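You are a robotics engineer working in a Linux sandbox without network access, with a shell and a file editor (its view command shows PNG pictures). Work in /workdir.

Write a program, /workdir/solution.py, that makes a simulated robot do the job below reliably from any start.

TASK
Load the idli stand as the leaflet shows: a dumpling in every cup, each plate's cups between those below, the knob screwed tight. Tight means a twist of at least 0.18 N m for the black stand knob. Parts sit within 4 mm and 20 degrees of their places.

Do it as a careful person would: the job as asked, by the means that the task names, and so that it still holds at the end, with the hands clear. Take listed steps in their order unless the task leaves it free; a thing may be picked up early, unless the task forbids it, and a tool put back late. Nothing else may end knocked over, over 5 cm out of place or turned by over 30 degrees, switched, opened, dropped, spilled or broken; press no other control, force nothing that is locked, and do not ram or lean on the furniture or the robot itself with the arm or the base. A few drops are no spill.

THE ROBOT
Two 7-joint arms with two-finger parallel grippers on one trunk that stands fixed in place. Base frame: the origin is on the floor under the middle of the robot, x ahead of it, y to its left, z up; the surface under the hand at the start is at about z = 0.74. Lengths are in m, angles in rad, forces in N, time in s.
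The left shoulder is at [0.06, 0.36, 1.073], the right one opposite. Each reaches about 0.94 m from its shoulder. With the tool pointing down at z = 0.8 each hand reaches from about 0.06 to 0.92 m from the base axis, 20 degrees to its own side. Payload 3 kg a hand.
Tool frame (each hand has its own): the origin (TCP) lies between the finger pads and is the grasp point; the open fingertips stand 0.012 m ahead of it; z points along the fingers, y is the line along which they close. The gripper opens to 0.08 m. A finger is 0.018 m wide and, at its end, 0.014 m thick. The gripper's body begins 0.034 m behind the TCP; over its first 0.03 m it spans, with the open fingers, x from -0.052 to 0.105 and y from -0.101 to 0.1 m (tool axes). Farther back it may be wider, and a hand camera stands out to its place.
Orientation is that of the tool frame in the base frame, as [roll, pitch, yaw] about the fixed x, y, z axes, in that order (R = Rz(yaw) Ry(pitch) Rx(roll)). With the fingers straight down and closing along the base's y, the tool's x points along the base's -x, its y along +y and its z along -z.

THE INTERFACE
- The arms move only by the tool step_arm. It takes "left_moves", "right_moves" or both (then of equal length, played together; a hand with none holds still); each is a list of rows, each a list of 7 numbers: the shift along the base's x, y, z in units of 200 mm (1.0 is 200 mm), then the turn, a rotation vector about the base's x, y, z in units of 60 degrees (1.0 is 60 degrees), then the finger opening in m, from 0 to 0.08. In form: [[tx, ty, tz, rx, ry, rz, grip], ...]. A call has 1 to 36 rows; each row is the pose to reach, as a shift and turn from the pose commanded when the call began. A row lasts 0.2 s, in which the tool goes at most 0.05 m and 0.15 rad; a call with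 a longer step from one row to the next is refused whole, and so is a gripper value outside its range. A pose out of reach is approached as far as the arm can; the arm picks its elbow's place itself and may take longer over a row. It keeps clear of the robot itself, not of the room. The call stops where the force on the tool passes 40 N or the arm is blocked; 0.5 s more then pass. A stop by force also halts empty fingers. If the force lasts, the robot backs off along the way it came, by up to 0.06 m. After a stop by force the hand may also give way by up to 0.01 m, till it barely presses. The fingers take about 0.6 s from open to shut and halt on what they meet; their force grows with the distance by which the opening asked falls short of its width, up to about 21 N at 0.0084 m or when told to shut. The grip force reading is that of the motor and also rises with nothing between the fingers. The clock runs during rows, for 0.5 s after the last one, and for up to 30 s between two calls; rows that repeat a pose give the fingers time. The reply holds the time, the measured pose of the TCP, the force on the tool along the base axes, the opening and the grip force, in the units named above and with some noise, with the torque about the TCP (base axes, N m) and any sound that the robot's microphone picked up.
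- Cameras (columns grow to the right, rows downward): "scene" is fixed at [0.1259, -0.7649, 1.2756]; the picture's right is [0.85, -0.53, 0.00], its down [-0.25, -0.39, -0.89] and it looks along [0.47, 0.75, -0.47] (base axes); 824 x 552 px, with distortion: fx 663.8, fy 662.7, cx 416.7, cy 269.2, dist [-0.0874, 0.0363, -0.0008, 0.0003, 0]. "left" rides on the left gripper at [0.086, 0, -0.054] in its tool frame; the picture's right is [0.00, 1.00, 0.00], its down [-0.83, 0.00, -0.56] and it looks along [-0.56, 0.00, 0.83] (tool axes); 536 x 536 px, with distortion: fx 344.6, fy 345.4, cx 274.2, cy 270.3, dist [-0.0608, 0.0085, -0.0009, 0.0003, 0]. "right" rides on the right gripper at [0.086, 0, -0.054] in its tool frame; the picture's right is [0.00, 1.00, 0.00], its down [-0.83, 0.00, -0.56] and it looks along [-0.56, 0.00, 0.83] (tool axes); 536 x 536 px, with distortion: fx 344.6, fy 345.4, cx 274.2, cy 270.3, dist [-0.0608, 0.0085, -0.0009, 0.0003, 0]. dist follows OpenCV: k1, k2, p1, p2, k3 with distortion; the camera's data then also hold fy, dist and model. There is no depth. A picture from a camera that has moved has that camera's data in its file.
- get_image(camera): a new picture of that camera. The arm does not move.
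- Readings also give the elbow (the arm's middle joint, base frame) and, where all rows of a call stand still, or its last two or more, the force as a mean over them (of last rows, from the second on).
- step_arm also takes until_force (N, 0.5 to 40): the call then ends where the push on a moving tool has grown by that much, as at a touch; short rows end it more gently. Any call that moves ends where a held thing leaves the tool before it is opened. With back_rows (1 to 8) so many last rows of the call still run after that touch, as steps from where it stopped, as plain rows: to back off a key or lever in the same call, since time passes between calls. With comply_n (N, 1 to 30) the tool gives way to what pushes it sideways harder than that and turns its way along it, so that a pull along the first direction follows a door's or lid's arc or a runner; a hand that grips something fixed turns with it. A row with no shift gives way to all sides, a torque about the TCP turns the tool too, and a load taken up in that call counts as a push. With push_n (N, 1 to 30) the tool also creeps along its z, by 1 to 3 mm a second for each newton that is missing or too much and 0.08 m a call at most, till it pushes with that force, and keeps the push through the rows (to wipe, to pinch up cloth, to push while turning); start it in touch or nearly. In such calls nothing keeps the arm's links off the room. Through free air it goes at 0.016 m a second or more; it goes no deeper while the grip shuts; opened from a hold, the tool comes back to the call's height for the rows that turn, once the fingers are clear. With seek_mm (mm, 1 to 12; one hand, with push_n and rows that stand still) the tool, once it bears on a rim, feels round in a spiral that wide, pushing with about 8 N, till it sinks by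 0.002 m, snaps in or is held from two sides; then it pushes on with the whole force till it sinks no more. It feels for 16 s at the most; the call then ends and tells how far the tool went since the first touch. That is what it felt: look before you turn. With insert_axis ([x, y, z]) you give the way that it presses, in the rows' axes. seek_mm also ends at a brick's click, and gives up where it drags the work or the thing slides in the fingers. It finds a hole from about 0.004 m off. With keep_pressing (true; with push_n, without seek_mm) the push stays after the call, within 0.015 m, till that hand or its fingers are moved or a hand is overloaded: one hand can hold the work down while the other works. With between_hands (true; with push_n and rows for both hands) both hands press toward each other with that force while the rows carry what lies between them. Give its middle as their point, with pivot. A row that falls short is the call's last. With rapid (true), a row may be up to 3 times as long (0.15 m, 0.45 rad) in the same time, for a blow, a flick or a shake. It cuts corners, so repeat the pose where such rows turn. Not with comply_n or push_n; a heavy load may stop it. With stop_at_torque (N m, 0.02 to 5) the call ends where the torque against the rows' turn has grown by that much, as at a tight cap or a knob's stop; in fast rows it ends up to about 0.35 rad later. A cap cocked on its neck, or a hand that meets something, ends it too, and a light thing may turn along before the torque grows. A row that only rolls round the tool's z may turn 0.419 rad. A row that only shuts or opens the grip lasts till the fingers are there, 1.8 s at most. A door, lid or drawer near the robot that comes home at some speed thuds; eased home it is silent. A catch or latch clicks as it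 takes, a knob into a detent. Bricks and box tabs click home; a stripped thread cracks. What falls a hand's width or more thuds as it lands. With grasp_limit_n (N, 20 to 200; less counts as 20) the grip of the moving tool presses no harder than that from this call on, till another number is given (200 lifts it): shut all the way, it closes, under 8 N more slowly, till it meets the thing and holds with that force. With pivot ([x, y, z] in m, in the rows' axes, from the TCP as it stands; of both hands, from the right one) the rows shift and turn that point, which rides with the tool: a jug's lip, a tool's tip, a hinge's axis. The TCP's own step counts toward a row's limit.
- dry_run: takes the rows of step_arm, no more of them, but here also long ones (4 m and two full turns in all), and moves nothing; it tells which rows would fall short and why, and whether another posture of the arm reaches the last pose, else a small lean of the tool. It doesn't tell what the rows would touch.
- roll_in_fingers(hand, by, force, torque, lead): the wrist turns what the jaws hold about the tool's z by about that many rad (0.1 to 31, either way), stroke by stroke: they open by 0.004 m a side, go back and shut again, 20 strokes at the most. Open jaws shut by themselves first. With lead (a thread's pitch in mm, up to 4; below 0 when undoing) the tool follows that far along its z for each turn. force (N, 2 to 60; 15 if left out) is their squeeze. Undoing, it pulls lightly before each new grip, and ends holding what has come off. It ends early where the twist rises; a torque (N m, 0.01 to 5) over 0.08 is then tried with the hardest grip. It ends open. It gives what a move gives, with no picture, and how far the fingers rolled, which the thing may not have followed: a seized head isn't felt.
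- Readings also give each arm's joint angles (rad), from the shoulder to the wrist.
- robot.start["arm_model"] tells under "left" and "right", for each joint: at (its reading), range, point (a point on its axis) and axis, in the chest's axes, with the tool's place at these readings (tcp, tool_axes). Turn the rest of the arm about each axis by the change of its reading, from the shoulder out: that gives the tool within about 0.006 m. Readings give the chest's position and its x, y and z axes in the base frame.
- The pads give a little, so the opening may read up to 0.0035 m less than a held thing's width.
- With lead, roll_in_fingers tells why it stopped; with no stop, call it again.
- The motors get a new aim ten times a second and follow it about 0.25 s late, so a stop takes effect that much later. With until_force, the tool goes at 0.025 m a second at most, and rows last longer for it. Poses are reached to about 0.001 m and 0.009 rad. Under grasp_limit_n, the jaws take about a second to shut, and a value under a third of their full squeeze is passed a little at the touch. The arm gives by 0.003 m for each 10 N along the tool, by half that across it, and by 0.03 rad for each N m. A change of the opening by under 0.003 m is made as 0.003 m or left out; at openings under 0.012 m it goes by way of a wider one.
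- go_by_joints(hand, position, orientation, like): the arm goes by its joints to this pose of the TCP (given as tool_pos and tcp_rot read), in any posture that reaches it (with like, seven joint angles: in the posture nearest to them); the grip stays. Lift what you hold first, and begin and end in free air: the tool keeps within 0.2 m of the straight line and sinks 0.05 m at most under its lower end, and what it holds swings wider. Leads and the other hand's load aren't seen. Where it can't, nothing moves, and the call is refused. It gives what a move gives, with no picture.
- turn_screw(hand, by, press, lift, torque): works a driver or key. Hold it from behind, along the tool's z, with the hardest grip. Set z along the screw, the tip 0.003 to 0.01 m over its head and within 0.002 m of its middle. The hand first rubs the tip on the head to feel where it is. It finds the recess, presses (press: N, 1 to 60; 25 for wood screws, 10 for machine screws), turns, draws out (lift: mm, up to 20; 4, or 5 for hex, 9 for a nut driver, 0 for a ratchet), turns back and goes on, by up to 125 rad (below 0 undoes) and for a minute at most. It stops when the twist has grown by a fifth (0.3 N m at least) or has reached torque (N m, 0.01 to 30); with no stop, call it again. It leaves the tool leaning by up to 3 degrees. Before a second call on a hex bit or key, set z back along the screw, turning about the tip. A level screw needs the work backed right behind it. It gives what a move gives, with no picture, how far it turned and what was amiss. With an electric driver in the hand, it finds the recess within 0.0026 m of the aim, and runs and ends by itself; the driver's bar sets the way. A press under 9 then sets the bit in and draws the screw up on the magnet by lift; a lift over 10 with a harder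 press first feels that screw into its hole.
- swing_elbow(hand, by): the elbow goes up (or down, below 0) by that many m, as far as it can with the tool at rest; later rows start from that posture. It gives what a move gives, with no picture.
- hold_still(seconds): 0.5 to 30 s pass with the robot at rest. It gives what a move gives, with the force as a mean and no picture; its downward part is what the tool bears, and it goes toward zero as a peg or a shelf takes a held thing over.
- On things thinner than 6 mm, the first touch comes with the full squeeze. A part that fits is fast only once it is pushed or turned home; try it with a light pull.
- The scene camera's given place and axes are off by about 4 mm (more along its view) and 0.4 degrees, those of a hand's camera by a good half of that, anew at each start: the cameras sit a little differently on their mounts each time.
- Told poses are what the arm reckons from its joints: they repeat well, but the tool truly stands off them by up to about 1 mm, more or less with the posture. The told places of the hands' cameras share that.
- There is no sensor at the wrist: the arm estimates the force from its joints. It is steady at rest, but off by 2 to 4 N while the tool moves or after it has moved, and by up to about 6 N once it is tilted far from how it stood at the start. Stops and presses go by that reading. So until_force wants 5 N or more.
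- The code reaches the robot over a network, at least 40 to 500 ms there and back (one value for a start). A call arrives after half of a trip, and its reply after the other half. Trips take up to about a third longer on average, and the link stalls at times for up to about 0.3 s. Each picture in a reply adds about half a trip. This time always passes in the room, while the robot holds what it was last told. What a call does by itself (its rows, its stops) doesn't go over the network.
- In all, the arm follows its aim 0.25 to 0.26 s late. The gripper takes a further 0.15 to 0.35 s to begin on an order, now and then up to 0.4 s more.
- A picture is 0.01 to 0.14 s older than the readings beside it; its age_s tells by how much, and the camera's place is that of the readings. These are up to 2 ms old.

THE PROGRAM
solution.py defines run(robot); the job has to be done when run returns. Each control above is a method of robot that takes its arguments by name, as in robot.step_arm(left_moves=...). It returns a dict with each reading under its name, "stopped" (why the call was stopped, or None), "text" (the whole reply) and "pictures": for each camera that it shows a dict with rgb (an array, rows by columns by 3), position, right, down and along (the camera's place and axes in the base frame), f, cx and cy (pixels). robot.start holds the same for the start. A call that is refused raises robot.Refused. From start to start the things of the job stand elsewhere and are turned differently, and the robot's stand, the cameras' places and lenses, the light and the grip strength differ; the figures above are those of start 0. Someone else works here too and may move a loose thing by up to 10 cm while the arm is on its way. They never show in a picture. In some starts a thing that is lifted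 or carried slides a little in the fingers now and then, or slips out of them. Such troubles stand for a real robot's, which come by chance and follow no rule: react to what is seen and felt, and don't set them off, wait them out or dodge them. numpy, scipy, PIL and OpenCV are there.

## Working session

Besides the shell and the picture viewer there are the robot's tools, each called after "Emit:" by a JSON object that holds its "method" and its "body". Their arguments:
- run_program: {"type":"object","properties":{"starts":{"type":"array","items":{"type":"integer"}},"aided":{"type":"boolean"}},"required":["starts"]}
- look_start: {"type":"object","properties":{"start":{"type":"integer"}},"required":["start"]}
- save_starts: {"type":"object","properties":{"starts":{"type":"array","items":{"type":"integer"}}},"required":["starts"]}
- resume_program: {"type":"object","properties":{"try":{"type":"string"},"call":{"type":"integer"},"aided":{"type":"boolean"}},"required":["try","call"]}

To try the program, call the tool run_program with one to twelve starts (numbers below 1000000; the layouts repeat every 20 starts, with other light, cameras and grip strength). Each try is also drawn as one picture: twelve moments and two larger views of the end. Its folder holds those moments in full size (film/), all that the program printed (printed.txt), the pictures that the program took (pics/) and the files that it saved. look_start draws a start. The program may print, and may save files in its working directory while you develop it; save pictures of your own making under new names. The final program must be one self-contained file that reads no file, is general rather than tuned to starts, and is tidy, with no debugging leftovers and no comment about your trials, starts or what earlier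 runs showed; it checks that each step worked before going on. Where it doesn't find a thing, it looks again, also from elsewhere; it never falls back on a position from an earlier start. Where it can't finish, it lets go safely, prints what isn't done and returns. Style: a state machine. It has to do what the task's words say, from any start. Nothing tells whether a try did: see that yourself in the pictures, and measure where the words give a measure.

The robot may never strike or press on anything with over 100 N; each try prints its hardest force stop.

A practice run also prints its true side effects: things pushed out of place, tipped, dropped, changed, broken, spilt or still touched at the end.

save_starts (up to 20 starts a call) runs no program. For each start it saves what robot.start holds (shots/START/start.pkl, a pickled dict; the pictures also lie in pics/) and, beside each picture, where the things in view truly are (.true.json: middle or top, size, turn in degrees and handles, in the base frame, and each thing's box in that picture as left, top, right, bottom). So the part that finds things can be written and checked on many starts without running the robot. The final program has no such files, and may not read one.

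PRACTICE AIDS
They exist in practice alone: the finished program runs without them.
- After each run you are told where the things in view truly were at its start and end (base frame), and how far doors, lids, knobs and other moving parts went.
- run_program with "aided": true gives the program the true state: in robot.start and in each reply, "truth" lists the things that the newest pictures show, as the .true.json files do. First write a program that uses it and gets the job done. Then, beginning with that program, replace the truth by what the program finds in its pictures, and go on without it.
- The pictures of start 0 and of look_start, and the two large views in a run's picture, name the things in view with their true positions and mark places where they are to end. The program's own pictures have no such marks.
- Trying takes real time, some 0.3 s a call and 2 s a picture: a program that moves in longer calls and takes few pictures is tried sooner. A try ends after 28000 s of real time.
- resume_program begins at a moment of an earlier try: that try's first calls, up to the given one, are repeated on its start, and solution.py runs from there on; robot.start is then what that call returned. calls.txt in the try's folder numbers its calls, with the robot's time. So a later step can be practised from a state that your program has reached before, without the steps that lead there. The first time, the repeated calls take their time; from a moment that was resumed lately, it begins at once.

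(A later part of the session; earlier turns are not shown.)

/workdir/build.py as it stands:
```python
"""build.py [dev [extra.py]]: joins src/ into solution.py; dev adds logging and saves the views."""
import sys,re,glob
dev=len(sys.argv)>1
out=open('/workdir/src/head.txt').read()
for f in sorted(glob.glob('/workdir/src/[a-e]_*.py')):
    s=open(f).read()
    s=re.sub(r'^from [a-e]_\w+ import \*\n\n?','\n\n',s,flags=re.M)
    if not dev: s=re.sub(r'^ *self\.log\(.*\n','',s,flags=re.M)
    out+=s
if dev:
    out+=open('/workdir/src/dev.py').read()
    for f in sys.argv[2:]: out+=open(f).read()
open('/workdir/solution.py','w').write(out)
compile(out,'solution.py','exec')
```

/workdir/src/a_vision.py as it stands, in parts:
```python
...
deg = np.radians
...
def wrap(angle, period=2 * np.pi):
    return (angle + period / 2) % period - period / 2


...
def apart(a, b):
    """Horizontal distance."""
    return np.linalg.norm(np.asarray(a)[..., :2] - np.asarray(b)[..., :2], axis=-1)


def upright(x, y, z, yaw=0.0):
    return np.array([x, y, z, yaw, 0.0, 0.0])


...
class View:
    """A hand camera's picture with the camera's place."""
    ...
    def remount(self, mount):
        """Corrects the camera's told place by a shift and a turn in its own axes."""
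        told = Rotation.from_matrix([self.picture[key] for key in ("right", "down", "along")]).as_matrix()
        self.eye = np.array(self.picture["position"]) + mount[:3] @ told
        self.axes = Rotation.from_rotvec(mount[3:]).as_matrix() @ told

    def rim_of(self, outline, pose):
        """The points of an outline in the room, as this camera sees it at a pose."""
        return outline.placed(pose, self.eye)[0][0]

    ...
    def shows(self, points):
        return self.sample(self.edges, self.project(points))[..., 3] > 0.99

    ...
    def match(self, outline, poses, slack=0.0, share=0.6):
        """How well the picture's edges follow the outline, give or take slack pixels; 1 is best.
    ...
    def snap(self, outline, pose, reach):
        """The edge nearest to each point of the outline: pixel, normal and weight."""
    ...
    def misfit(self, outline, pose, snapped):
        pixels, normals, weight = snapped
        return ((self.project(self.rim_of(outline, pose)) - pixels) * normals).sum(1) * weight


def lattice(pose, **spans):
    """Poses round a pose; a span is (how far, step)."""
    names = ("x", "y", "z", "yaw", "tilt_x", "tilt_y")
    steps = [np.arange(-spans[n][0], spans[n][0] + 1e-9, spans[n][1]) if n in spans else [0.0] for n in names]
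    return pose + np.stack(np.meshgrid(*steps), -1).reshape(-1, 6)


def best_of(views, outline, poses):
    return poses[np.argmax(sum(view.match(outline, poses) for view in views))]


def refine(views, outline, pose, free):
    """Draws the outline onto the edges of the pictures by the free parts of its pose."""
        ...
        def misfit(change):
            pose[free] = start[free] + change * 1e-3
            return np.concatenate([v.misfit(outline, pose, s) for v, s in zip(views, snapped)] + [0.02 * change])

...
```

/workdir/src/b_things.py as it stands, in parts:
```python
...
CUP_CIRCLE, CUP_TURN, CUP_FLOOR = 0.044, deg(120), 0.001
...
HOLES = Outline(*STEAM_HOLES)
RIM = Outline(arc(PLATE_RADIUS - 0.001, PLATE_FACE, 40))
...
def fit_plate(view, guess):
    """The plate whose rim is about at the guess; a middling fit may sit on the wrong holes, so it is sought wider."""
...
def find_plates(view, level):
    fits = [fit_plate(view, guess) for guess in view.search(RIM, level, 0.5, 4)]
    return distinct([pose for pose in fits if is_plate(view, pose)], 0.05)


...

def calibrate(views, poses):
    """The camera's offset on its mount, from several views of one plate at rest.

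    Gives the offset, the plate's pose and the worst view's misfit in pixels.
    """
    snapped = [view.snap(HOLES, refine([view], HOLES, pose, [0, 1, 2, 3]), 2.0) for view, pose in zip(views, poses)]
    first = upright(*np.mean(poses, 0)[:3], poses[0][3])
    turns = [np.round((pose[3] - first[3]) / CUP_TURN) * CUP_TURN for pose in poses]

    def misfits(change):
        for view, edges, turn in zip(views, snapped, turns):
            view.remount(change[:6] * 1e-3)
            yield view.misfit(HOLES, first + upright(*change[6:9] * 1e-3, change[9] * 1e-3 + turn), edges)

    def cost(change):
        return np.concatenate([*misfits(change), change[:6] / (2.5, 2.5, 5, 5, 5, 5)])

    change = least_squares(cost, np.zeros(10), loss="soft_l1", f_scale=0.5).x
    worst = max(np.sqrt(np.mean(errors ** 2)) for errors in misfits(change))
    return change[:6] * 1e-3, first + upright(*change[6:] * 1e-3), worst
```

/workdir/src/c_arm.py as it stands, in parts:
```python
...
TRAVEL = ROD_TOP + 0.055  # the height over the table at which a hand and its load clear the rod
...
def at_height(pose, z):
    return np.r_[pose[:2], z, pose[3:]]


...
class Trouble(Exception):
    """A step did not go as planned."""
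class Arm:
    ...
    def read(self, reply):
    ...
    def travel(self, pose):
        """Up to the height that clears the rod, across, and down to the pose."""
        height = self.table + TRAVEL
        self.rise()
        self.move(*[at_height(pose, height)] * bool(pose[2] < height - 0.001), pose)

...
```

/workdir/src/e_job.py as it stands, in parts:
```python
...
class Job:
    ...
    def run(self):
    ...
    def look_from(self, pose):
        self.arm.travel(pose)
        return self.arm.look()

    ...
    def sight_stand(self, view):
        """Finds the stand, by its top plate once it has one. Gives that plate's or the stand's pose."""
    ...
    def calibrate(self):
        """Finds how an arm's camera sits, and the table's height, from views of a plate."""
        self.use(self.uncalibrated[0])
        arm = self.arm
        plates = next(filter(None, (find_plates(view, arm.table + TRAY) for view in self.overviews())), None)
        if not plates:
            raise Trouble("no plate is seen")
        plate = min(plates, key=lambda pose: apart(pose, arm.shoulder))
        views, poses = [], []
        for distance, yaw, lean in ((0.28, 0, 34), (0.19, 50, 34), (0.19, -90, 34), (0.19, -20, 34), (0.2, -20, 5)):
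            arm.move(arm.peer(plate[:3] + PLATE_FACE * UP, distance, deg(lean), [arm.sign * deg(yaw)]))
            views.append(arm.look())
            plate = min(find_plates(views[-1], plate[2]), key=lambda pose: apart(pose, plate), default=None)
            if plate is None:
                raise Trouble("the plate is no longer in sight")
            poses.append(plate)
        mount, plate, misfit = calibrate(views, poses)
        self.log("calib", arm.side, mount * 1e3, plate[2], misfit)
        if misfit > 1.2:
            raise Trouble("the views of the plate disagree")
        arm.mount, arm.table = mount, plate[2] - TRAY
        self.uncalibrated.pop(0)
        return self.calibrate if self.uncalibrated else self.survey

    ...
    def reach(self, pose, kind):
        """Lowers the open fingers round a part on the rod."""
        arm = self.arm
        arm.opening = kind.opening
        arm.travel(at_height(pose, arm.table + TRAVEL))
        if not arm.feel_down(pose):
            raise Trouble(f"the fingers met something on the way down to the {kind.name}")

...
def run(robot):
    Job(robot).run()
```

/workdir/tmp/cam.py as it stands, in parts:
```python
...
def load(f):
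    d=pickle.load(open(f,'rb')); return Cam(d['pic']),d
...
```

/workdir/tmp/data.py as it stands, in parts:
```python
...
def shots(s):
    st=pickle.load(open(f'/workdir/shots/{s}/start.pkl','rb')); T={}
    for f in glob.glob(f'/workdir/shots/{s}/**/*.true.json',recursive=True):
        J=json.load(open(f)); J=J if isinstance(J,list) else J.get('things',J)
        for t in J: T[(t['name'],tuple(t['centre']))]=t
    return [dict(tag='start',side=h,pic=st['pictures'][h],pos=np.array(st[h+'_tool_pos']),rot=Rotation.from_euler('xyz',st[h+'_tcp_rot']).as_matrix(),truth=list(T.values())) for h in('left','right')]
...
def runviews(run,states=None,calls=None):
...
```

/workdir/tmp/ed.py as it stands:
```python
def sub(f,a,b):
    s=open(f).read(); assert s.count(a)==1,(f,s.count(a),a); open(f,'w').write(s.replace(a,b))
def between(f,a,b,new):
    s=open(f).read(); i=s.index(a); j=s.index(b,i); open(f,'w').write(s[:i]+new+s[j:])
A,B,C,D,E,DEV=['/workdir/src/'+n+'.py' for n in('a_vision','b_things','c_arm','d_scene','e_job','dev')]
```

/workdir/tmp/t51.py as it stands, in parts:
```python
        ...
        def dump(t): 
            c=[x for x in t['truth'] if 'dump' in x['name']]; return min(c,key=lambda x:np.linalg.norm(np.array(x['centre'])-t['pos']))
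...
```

View /workdir/tmp/o.png

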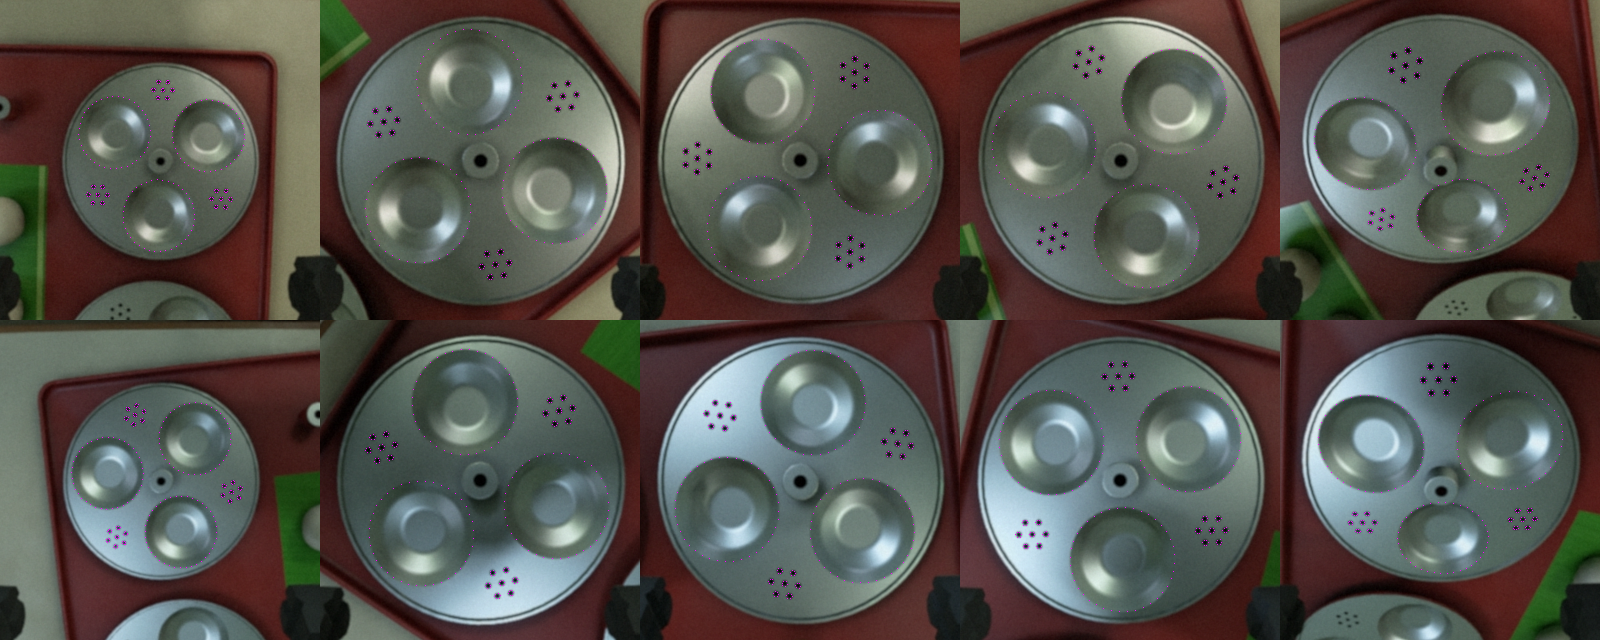

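```bash
cd /workdir/tmp && nproc && cat > t66.py <<'EOF'
"""Collects calibration snaps and test-view snaps per run."""
from t40 import *
import sys,glob
from multiprocessing import Pool
def one(run):
    n=int(run.split('start')[1])%20
    T=[t for t in shots(n)[0]['truth'] if t['name']=='idli plate']
    try: V=list(runviews(run,states=['calibrate','survey','approach']))
    except Exception as e: return []
    out=[]
    for side in ('left','right'):
        vs=[v for v in V if v.d['side']==side and v.d['state']=='calibrate']
        if len(vs)<6: continue
        for v in vs: v.remount(np.zeros(6))
        plates=find_plates(vs[-6],0.744)
        if not plates: continue
        plate=min(plates,key=lambda p:apart(p,(0.06,0.36 if side=='left' else -0.36))); poses=[]
        for v in vs[-5:]:
            plate=min(find_plates(v,plate[2]),key=lambda p:apart(p,plate)); poses.append(plate)
        def slim(v,pose):
            pose=refine([v],HOLES,pose,[0,1,2,3]); sn=v.snap(HOLES,pose,2.0)
            return dict(pic={k:x for k,x in v.picture.items() if k!='rgb'},lens=v.lens,dist=v.dist,sn=sn,pose=pose,pos=v.d['pos'],rot=v.d['rot'],state=v.d['state'])
        cal=[slim(v,p) for v,p in zip(vs[-5:],poses)]; tests=[]
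        for v in V:
            if v.d['side']!=side or v.d['state']=='calibrate' or (v.d['state']=='survey' and v.d['call']>50): continue
            v.remount(np.zeros(6))
            for t in T:
                g=upright(*t['centre'][:2],0.744)
                if not v.shows(v.rim_of(RIM,g)).mean()>0.7: continue
                if not any(apart(p,g)<0.02 for p in (v.d['scene']['scene']['loose']['plate'] if v.d['call']>50 else [g])): continue
                p=min(find_plates(v,0.744),key=lambda p:apart(p,g),default=None)
                if p is not None and apart(p,g)<0.015 and v.match(HOLES,p)[0]>0.6: tests.append(dict(slim(v,p),truth=t))
        out.append(dict(run=run,side=side,cal=cal,tests=tests))
    return out
if __name__=='__main__':
    print(shots(7)[0]['truth'][1])
    runs=[r.split('/')[-1] for p in ('053','050','048','042') for r in sorted(glob.glob(f'/workdir/runs/{p}_*'))]
    with Pool(4) as P: R=sum(P.map(one,runs,1),[])
    pickle.dump(R,open('cal.pkl','wb')); print(len(R),sum(len(r['tests']) for r in R))
EOF
OMP_NUM_THREADS=1 timeout 570 python t66.py
```

```text
2
{'name': 'idli plate', 'centre': [0.434, 0.435, 0.756], 'size': [0.156, 0.156, 0.024], 'yaw': -92.0, 'tilt': 0, 'foot_top_z': [0.744, 0.768], 'box': [372, -14, 523, 40]}
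```

```bash
cd /workdir/tmp && ls -la cal.pkl 2>&1; python - <<'EOF'
s=open('t66.py').read()
s=s.replace("p=min(find_plates(v,0.744),key=lambda p:apart(p,g),default=None)","p=fit_plate(v,best_of([v],RIM,lattice(g,x=(0.008,0.002),y=(0.008,0.002))))")
s=s.replace("plates=find_plates(vs[-6],0.744)\n        if not plates: continue\n        plate=min(plates,key=lambda p:apart(p,(0.06,0.36 if side=='left' else -0.36))); poses=[]","plate=upright(*min((t['centre'] for t in T),key=lambda p:apart(p,(0.06,0.36 if side=='left' else -0.36)))[:2],0.744); poses=[]")
s=s.replace("plate=min(find_plates(v,plate[2]),key=lambda p:apart(p,plate)); poses.append(plate)","plate=fit_plate(v,best_of([v],RIM,lattice(plate,x=(0.008,0.002),y=(0.008,0.002)))); poses.append(plate)")
s=s.replace("        def slim(","        if min(v.match(HOLES,p)[0] for v,p in zip(vs[-5:],poses))<0.6: continue\n        def slim(")
s=s.replace("Pool(4)","Pool(2)").replace("('053','050','048','042')","('053','050','042')")
s=s.replace("    return out\n","    print(run,[len(o['tests']) for o in out],flush=True)\n    return out\n")
open('t66.py','w').write(s)
EOF
OMP_NUM_THREADS=1 nohup python t66.py > t66.out 2>&1 &
sleep 240; cat t66.out
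```

```text
ls: cannot access 'cal.pkl': No such file or directory
{'name': 'idli plate', 'centre': [0.434, 0.435, 0.756], 'size': [0.156, 0.156, 0.024], 'yaw': -92.0, 'tilt': 0, 'foot_top_z': [0.744, 0.768], 'box': [372, -14, 523, 40]}
053_start27 [4, 4]
053_start103 [5, 4]
053_start40 [5, 4]
053_start41 [4, 4]
053_start43 [5, 5]
053_start42 [4, 4]
053_start45 [3, 2]
053_start44 [3, 1]
053_start46 [7, 3]
053_start47 [4, 5]
053_start48 [6, 4]
053_start49 [5, 4]
050_start103 [5, 4]
050_start27 [4, 4]
050_start29 [5, 5]
050_start28 [4, 4]
050_start30 [4, 4]
050_start31 [4, 4]
050_start32 [4, 2]
050_start33 [4, 5]
050_start35 [5, 4]
050_start36 [3, 4]
050_start34 [3, 2]
050_start38 [5, 4]
042_start17 [7, 3]
042_start18 [5, 4]
042_start20 [4, 4]
042_start19 [3, 3]
042_start21 [5, 4]
042_start23 [4, 4]
042_start22 [4, 4]
042_start24 [3, 1]
042_start25 [4, 2]
042_start26 [9, 3]
68 275
```

```bash
cd /workdir/tmp && cat > t67.py <<'EOF'
from t40 import *
R=pickle.load(open('cal.pkl','rb'))
def mk(d):
    v=View.__new__(View); v.picture=d['pic']; v.lens=d['lens']; v.dist=d['dist']; v.remount(np.zeros(6)); return v
def cal(r,slack,prior,loss='linear',px=1.0,tilt=0.0):
    views=[mk(d) for d in r['cal']]; poses=[d['pose'] for d in r['cal']]; sn=[d['sn'] for d in r['cal']]
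    first=upright(*np.mean(poses,0)[:3],poses[0][3]); turns=[np.round((p[3]-first[3])/CUP_TURN)*CUP_TURN for p in poses]
    def cost(c):
        o=[]
        for i,(v,e,t) in enumerate(zip(views,sn,turns)):
            v.remount(c[:6]*1e-3)
            o.append(v.misfit(HOLES,first+upright(*(c[6:9]+slack*c[10+3*i:13+3*i])*1e-3,c[9]*1e-3+t),e)/px)
        return np.concatenate(o+[c[:6]/prior,c[10:]])
    c=least_squares(cost,np.zeros(25),loss=loss,f_scale=0.5).x
    return c[:6]*1e-3,first[2]+c[8]*1e-3,np.abs(c[10:]*slack).max(),c
def test(r,m):
    E=[]
    for d in r['tests']:
        v=mk(d); v.remount(m)
        c=least_squares(lambda c:v.misfit(HOLES,d['pose']+upright(*c*1e-3),d['sn']),np.zeros(4)).x
        p=d['pose']+upright(*c*1e-3); t=d['truth']
        E.append([*(p[:2]-t['centre'][:2])*1e3,(p[2]-0.744)*1e3,np.degrees(wrap(p[3]-deg(t['yaw']+90),CUP_TURN)),d['state']=='approach'])
    return E
P0=np.array((2.5,2.5,5,5,5,5))
def ev(name,f):
    M=[f(r) for r in R]; E=np.array(sum((test(r,m[0]) for r,m in zip(R,M)),[])); E=E[np.linalg.norm(E[:,:2],axis=1)<20]
    o=''
    for near in (0,1):
        e=E[E[:,4]==near]; d=np.linalg.norm(e[:,:2],axis=1); o+=f' | xy rms {np.sqrt(np.mean(d**2)):.2f} p95 {np.percentile(d,95):.2f} max {d.max():.2f} z {e[:,2].mean():.2f}±{e[:,2].std():.2f} yaw {e[:,3].std():.2f}'
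    print(f'{name:22s}',o,'| table sd %.2f'%(np.std([m[1] for m in M])*1e3),'mean %.1f'%(np.mean([m[1] for m in M])*1e3),'mount',np.mean([m[0] for m in M],0).__mul__(1e3).round(1),np.std([m[0] for m in M],0).__mul__(1e3).round(1),'maxslack %.2f'%max(m[2] for m in M),flush=True)
if __name__=='__main__':
    ev('none',lambda r:(np.zeros(6),0.744,0))
    ev('current',lambda r:cal(r,0,P0,'soft_l1'))
    ev('linear',lambda r:cal(r,0,P0))
    for sl in (0.15,0.3,0.6):
        ev(f'slack{sl}',lambda r:cal(r,sl,P0,px=0.3))
    ev('slack.3 px1',lambda r:cal(r,0.3,P0,px=1))
    ev('slack.3 tight',lambda r:cal(r,0.3,np.array((1.5,1.5,5,3,3,3)),px=0.3))
EOF
OMP_NUM_THREADS=1 timeout 570 python t67.py
```

```text
none                    | xy rms 3.48 p95 6.22 max 9.26 z -5.28±2.59 yaw 0.29 | xy rms 2.72 p95 3.86 max 3.99 z -2.02±2.06 yaw 0.84 | table sd 0.00 mean 744.0 mount [0. 0. 0. 0. 0. 0.] [0. 0. 0. 0. 0. 0.] maxslack 0.00
current                 | xy rms 2.43 p95 3.75 max 10.34 z -2.62±0.88 yaw 0.44 | xy rms 0.99 p95 1.71 max 1.75 z 0.20±0.63 yaw 0.94 | table sd 0.50 mean 743.8 mount [ 0.4 -0.  -2.8  0.6 -1.6  0.3] [1.7 1.6 2.6 3.6 3.8 5.7] maxslack 0.00
linear                  | xy rms 2.23 p95 3.66 max 5.13 z -2.63±0.88 yaw 0.33 | xy rms 0.99 p95 1.73 max 1.76 z 0.19±0.64 yaw 0.88 | table sd 0.49 mean 743.8 mount [ 0.4 -0.  -2.8  0.7 -1.5  0.4] [1.7 1.6 2.6 3.5 3.5 2.9] maxslack 0.00
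slack0.15               | xy rms 2.15 p95 3.43 max 4.67 z -2.55±0.68 yaw 0.28 | xy rms 1.01 p95 1.71 max 1.95 z 0.24±0.66 yaw 0.84 | table sd 0.51 mean 743.8 mount [ 0.6  0.  -2.9  0.4 -0.9 -0.3] [1.6 1.4 2.6 2.5 2.1 2.2] maxslack 0.96
slack0.3                | xy rms 2.16 p95 3.49 max 4.62 z -2.55±0.68 yaw 0.28 | xy rms 1.02 p95 1.73 max 2.03 z 0.24±0.66 yaw 0.82 | table sd 0.51 mean 743.7 mount [ 0.6  0.  -2.9  0.3 -0.7 -0.5] [1.6 1.4 2.6 2.2 2.  1.9] maxslack 1.17
slack0.6                | xy rms 2.15 p95 3.47 max 4.60 z -2.69±0.68 yaw 0.28 | xy rms 1.02 p95 1.77 max 2.09 z 0.13±0.65 yaw 0.81 | table sd 0.50 mean 743.5 mount [ 0.6  0.  -2.8  0.3 -0.7 -0.6] [1.5 1.4 2.4 2.1 2.  1.9] maxslack 1.22
slack.3 px1             | xy rms 2.16 p95 3.42 max 4.37 z -2.62±0.69 yaw 0.28 | xy rms 1.01 p95 1.70 max 1.97 z 0.19±0.65 yaw 0.83 | table sd 0.50 mean 743.7 mount [ 0.6  0.  -2.8  0.5 -1.  -0. ] [1.5 1.4 2.6 2.3 1.9 0.9] maxslack 0.88
slack.3 tight           | xy rms 2.16 p95 3.47 max 4.51 z -2.55±0.68 yaw 0.28 | xy rms 1.02 p95 1.72 max 2.09 z 0.24±0.66 yaw 0.82 | table sd 0.51 mean 743.7 mount [ 0.6  0.  -2.9  0.3 -0.7 -0.4] [1.5 1.4 2.6 2.  1.9 1.3] maxslack 1.20
```

```bash
cd /workdir && python - <<'EOF'
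import sys,re; sys.path.insert(0,'tmp')
from ed import *
s=open(B).read(); i=s.index('def calibrate(views, poses):')
open(B,'w').write(s[:i]+'''def fit_mount(views, poses):
    """The camera's offset on its mount, from several views of one plate at rest.

    In each view the hand may stand a little off its told place. Gives the
    offset, the plate's pose and whether the views agree.
    """
    snapped = [view.snap(HOLES, refine([view], HOLES, pose, [0, 1, 2, 3]), 2.0) for view, pose in zip(views, poses)]
    first = upright(*np.mean(poses, 0)[:3], poses[0][3])
    turns = [np.round((pose[3] - first[3]) / CUP_TURN) * CUP_TURN for pose in poses]

    def misfit(change):
        mount, plate, strays = np.split(change, [6, 10])
        errors = [mount / (2.5, 2.5, 5, 4, 4, 4), strays / 0.3]
        for view, edges, turn, stray in zip(views, snapped, turns, strays.reshape(-1, 3)):
            view.remount(mount * 1e-3)
            pose = first + upright(*plate * 1e-3) + upright(*stray * 1e-3, turn)
            errors.append(view.misfit(HOLES, pose, edges) / 0.5)
        return np.concatenate(errors)

    fit = least_squares(misfit, np.zeros(10 + 3 * len(views)))
    mount, plate, strays = np.split(fit.x * 1e-3, [6, 10])
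    return mount, first + upright(*plate), np.std(fit.fun) < 1.5 and abs(strays).max() < 0.002
''')
sub(E,'''        mount, plate, misfit = calibrate(views, poses)
        self.log("calib", arm.side, mount * 1e3, plate[2], misfit)
        if misfit > 1.2:''','''        mount, plate, agreed = fit_mount(views, poses)
        self.log("calib", arm.side, mount * 1e3, plate[2], agreed)
        if not agreed:''')
sub(E,'''        """Lowers the open fingers round a part on the rod."""
        arm = self.arm
        arm.opening = kind.opening
        arm.travel(at_height(pose, arm.table + TRAVEL))
''','''        """Lowers the open fingers round a part on the rod, unless the stand is seen to have moved."""
        arm, before = self.arm, self.scene.stand
        arm.opening = kind.opening
        self.sight_stand(self.look_from(at_height(pose, arm.table + TRAVEL)))
        self.log("reach", self.scene.stand is not before, (self.scene.stand - before)[:2] * 1e3)
        if apart(self.scene.stand, before) > 0.006:
            raise Trouble("the stand has moved")
''')
EOF
cd tmp && cat > t68.py <<'EOF'
from t67 import *
import b_things
LS=b_things.least_squares; F=[]
def ls(*a,**k): r=LS(*a,**k); F.append(r); return r
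b_things.least_squares=ls; b_things.refine=lambda v,o,p,f:p
def new(r,shift=0):
    views=[mk(d) for d in r['cal']]
    for i,(v,d) in enumerate(zip(views,r['cal'])):
        v.snap=lambda *a,d=d:d['sn']
        if shift and i>=3: v.picture=dict(v.picture,position=np.array(v.picture['position'])+(shift,0,0))
    m,p,ok=fit_mount(views,[d['pose'] for d in r['cal']]); OK.append(ok); return m,p[2],abs(F[-1].x[10:]).max()
OK=[]; ev('new',new); print(np.mean(OK),np.sort([np.std(f.fun) for f in F]).round(2)[[0,34,-3,-2,-1]])
for sh in (0.003,0.006,0.02):
    OK=[]; [new(r,sh) for r in R[:20]]; print(sh,np.mean(OK))
EOF
OMP_NUM_THREADS=1 python t68.py
```

```text
new                     | xy rms 2.16 p95 3.43 max 4.47 z -2.57±0.68 yaw 0.28 | xy rms 1.02 p95 1.71 max 2.02 z 0.22±0.66 yaw 0.82 | table sd 0.50 mean 743.7 mount [ 0.6  0.  -2.9  0.3 -0.8 -0.2] [1.5 1.4 2.6 2.1 1.9 1.1] maxslack 1.11
1.0 [0.16 0.21 0.33 0.33 0.35]
0.003 0.6
0.006 0.0
0.02 0.0
```

```bash
cd /workdir && sed -i 's/np.std(fit.fun) < 1.5 and/np.std(fit.fun) < 1.0 and/' src/b_things.py && sed -i "s/^    w=\[max(num(l)\[1:\]).*/    print(' wedge refusals',sum('wedge refused' in l for l in L),[l for l in L if ' reach ' in l or ' calib ' in l])/" tmp/sum.py && python build.py dev
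```

```text
(no output)
```

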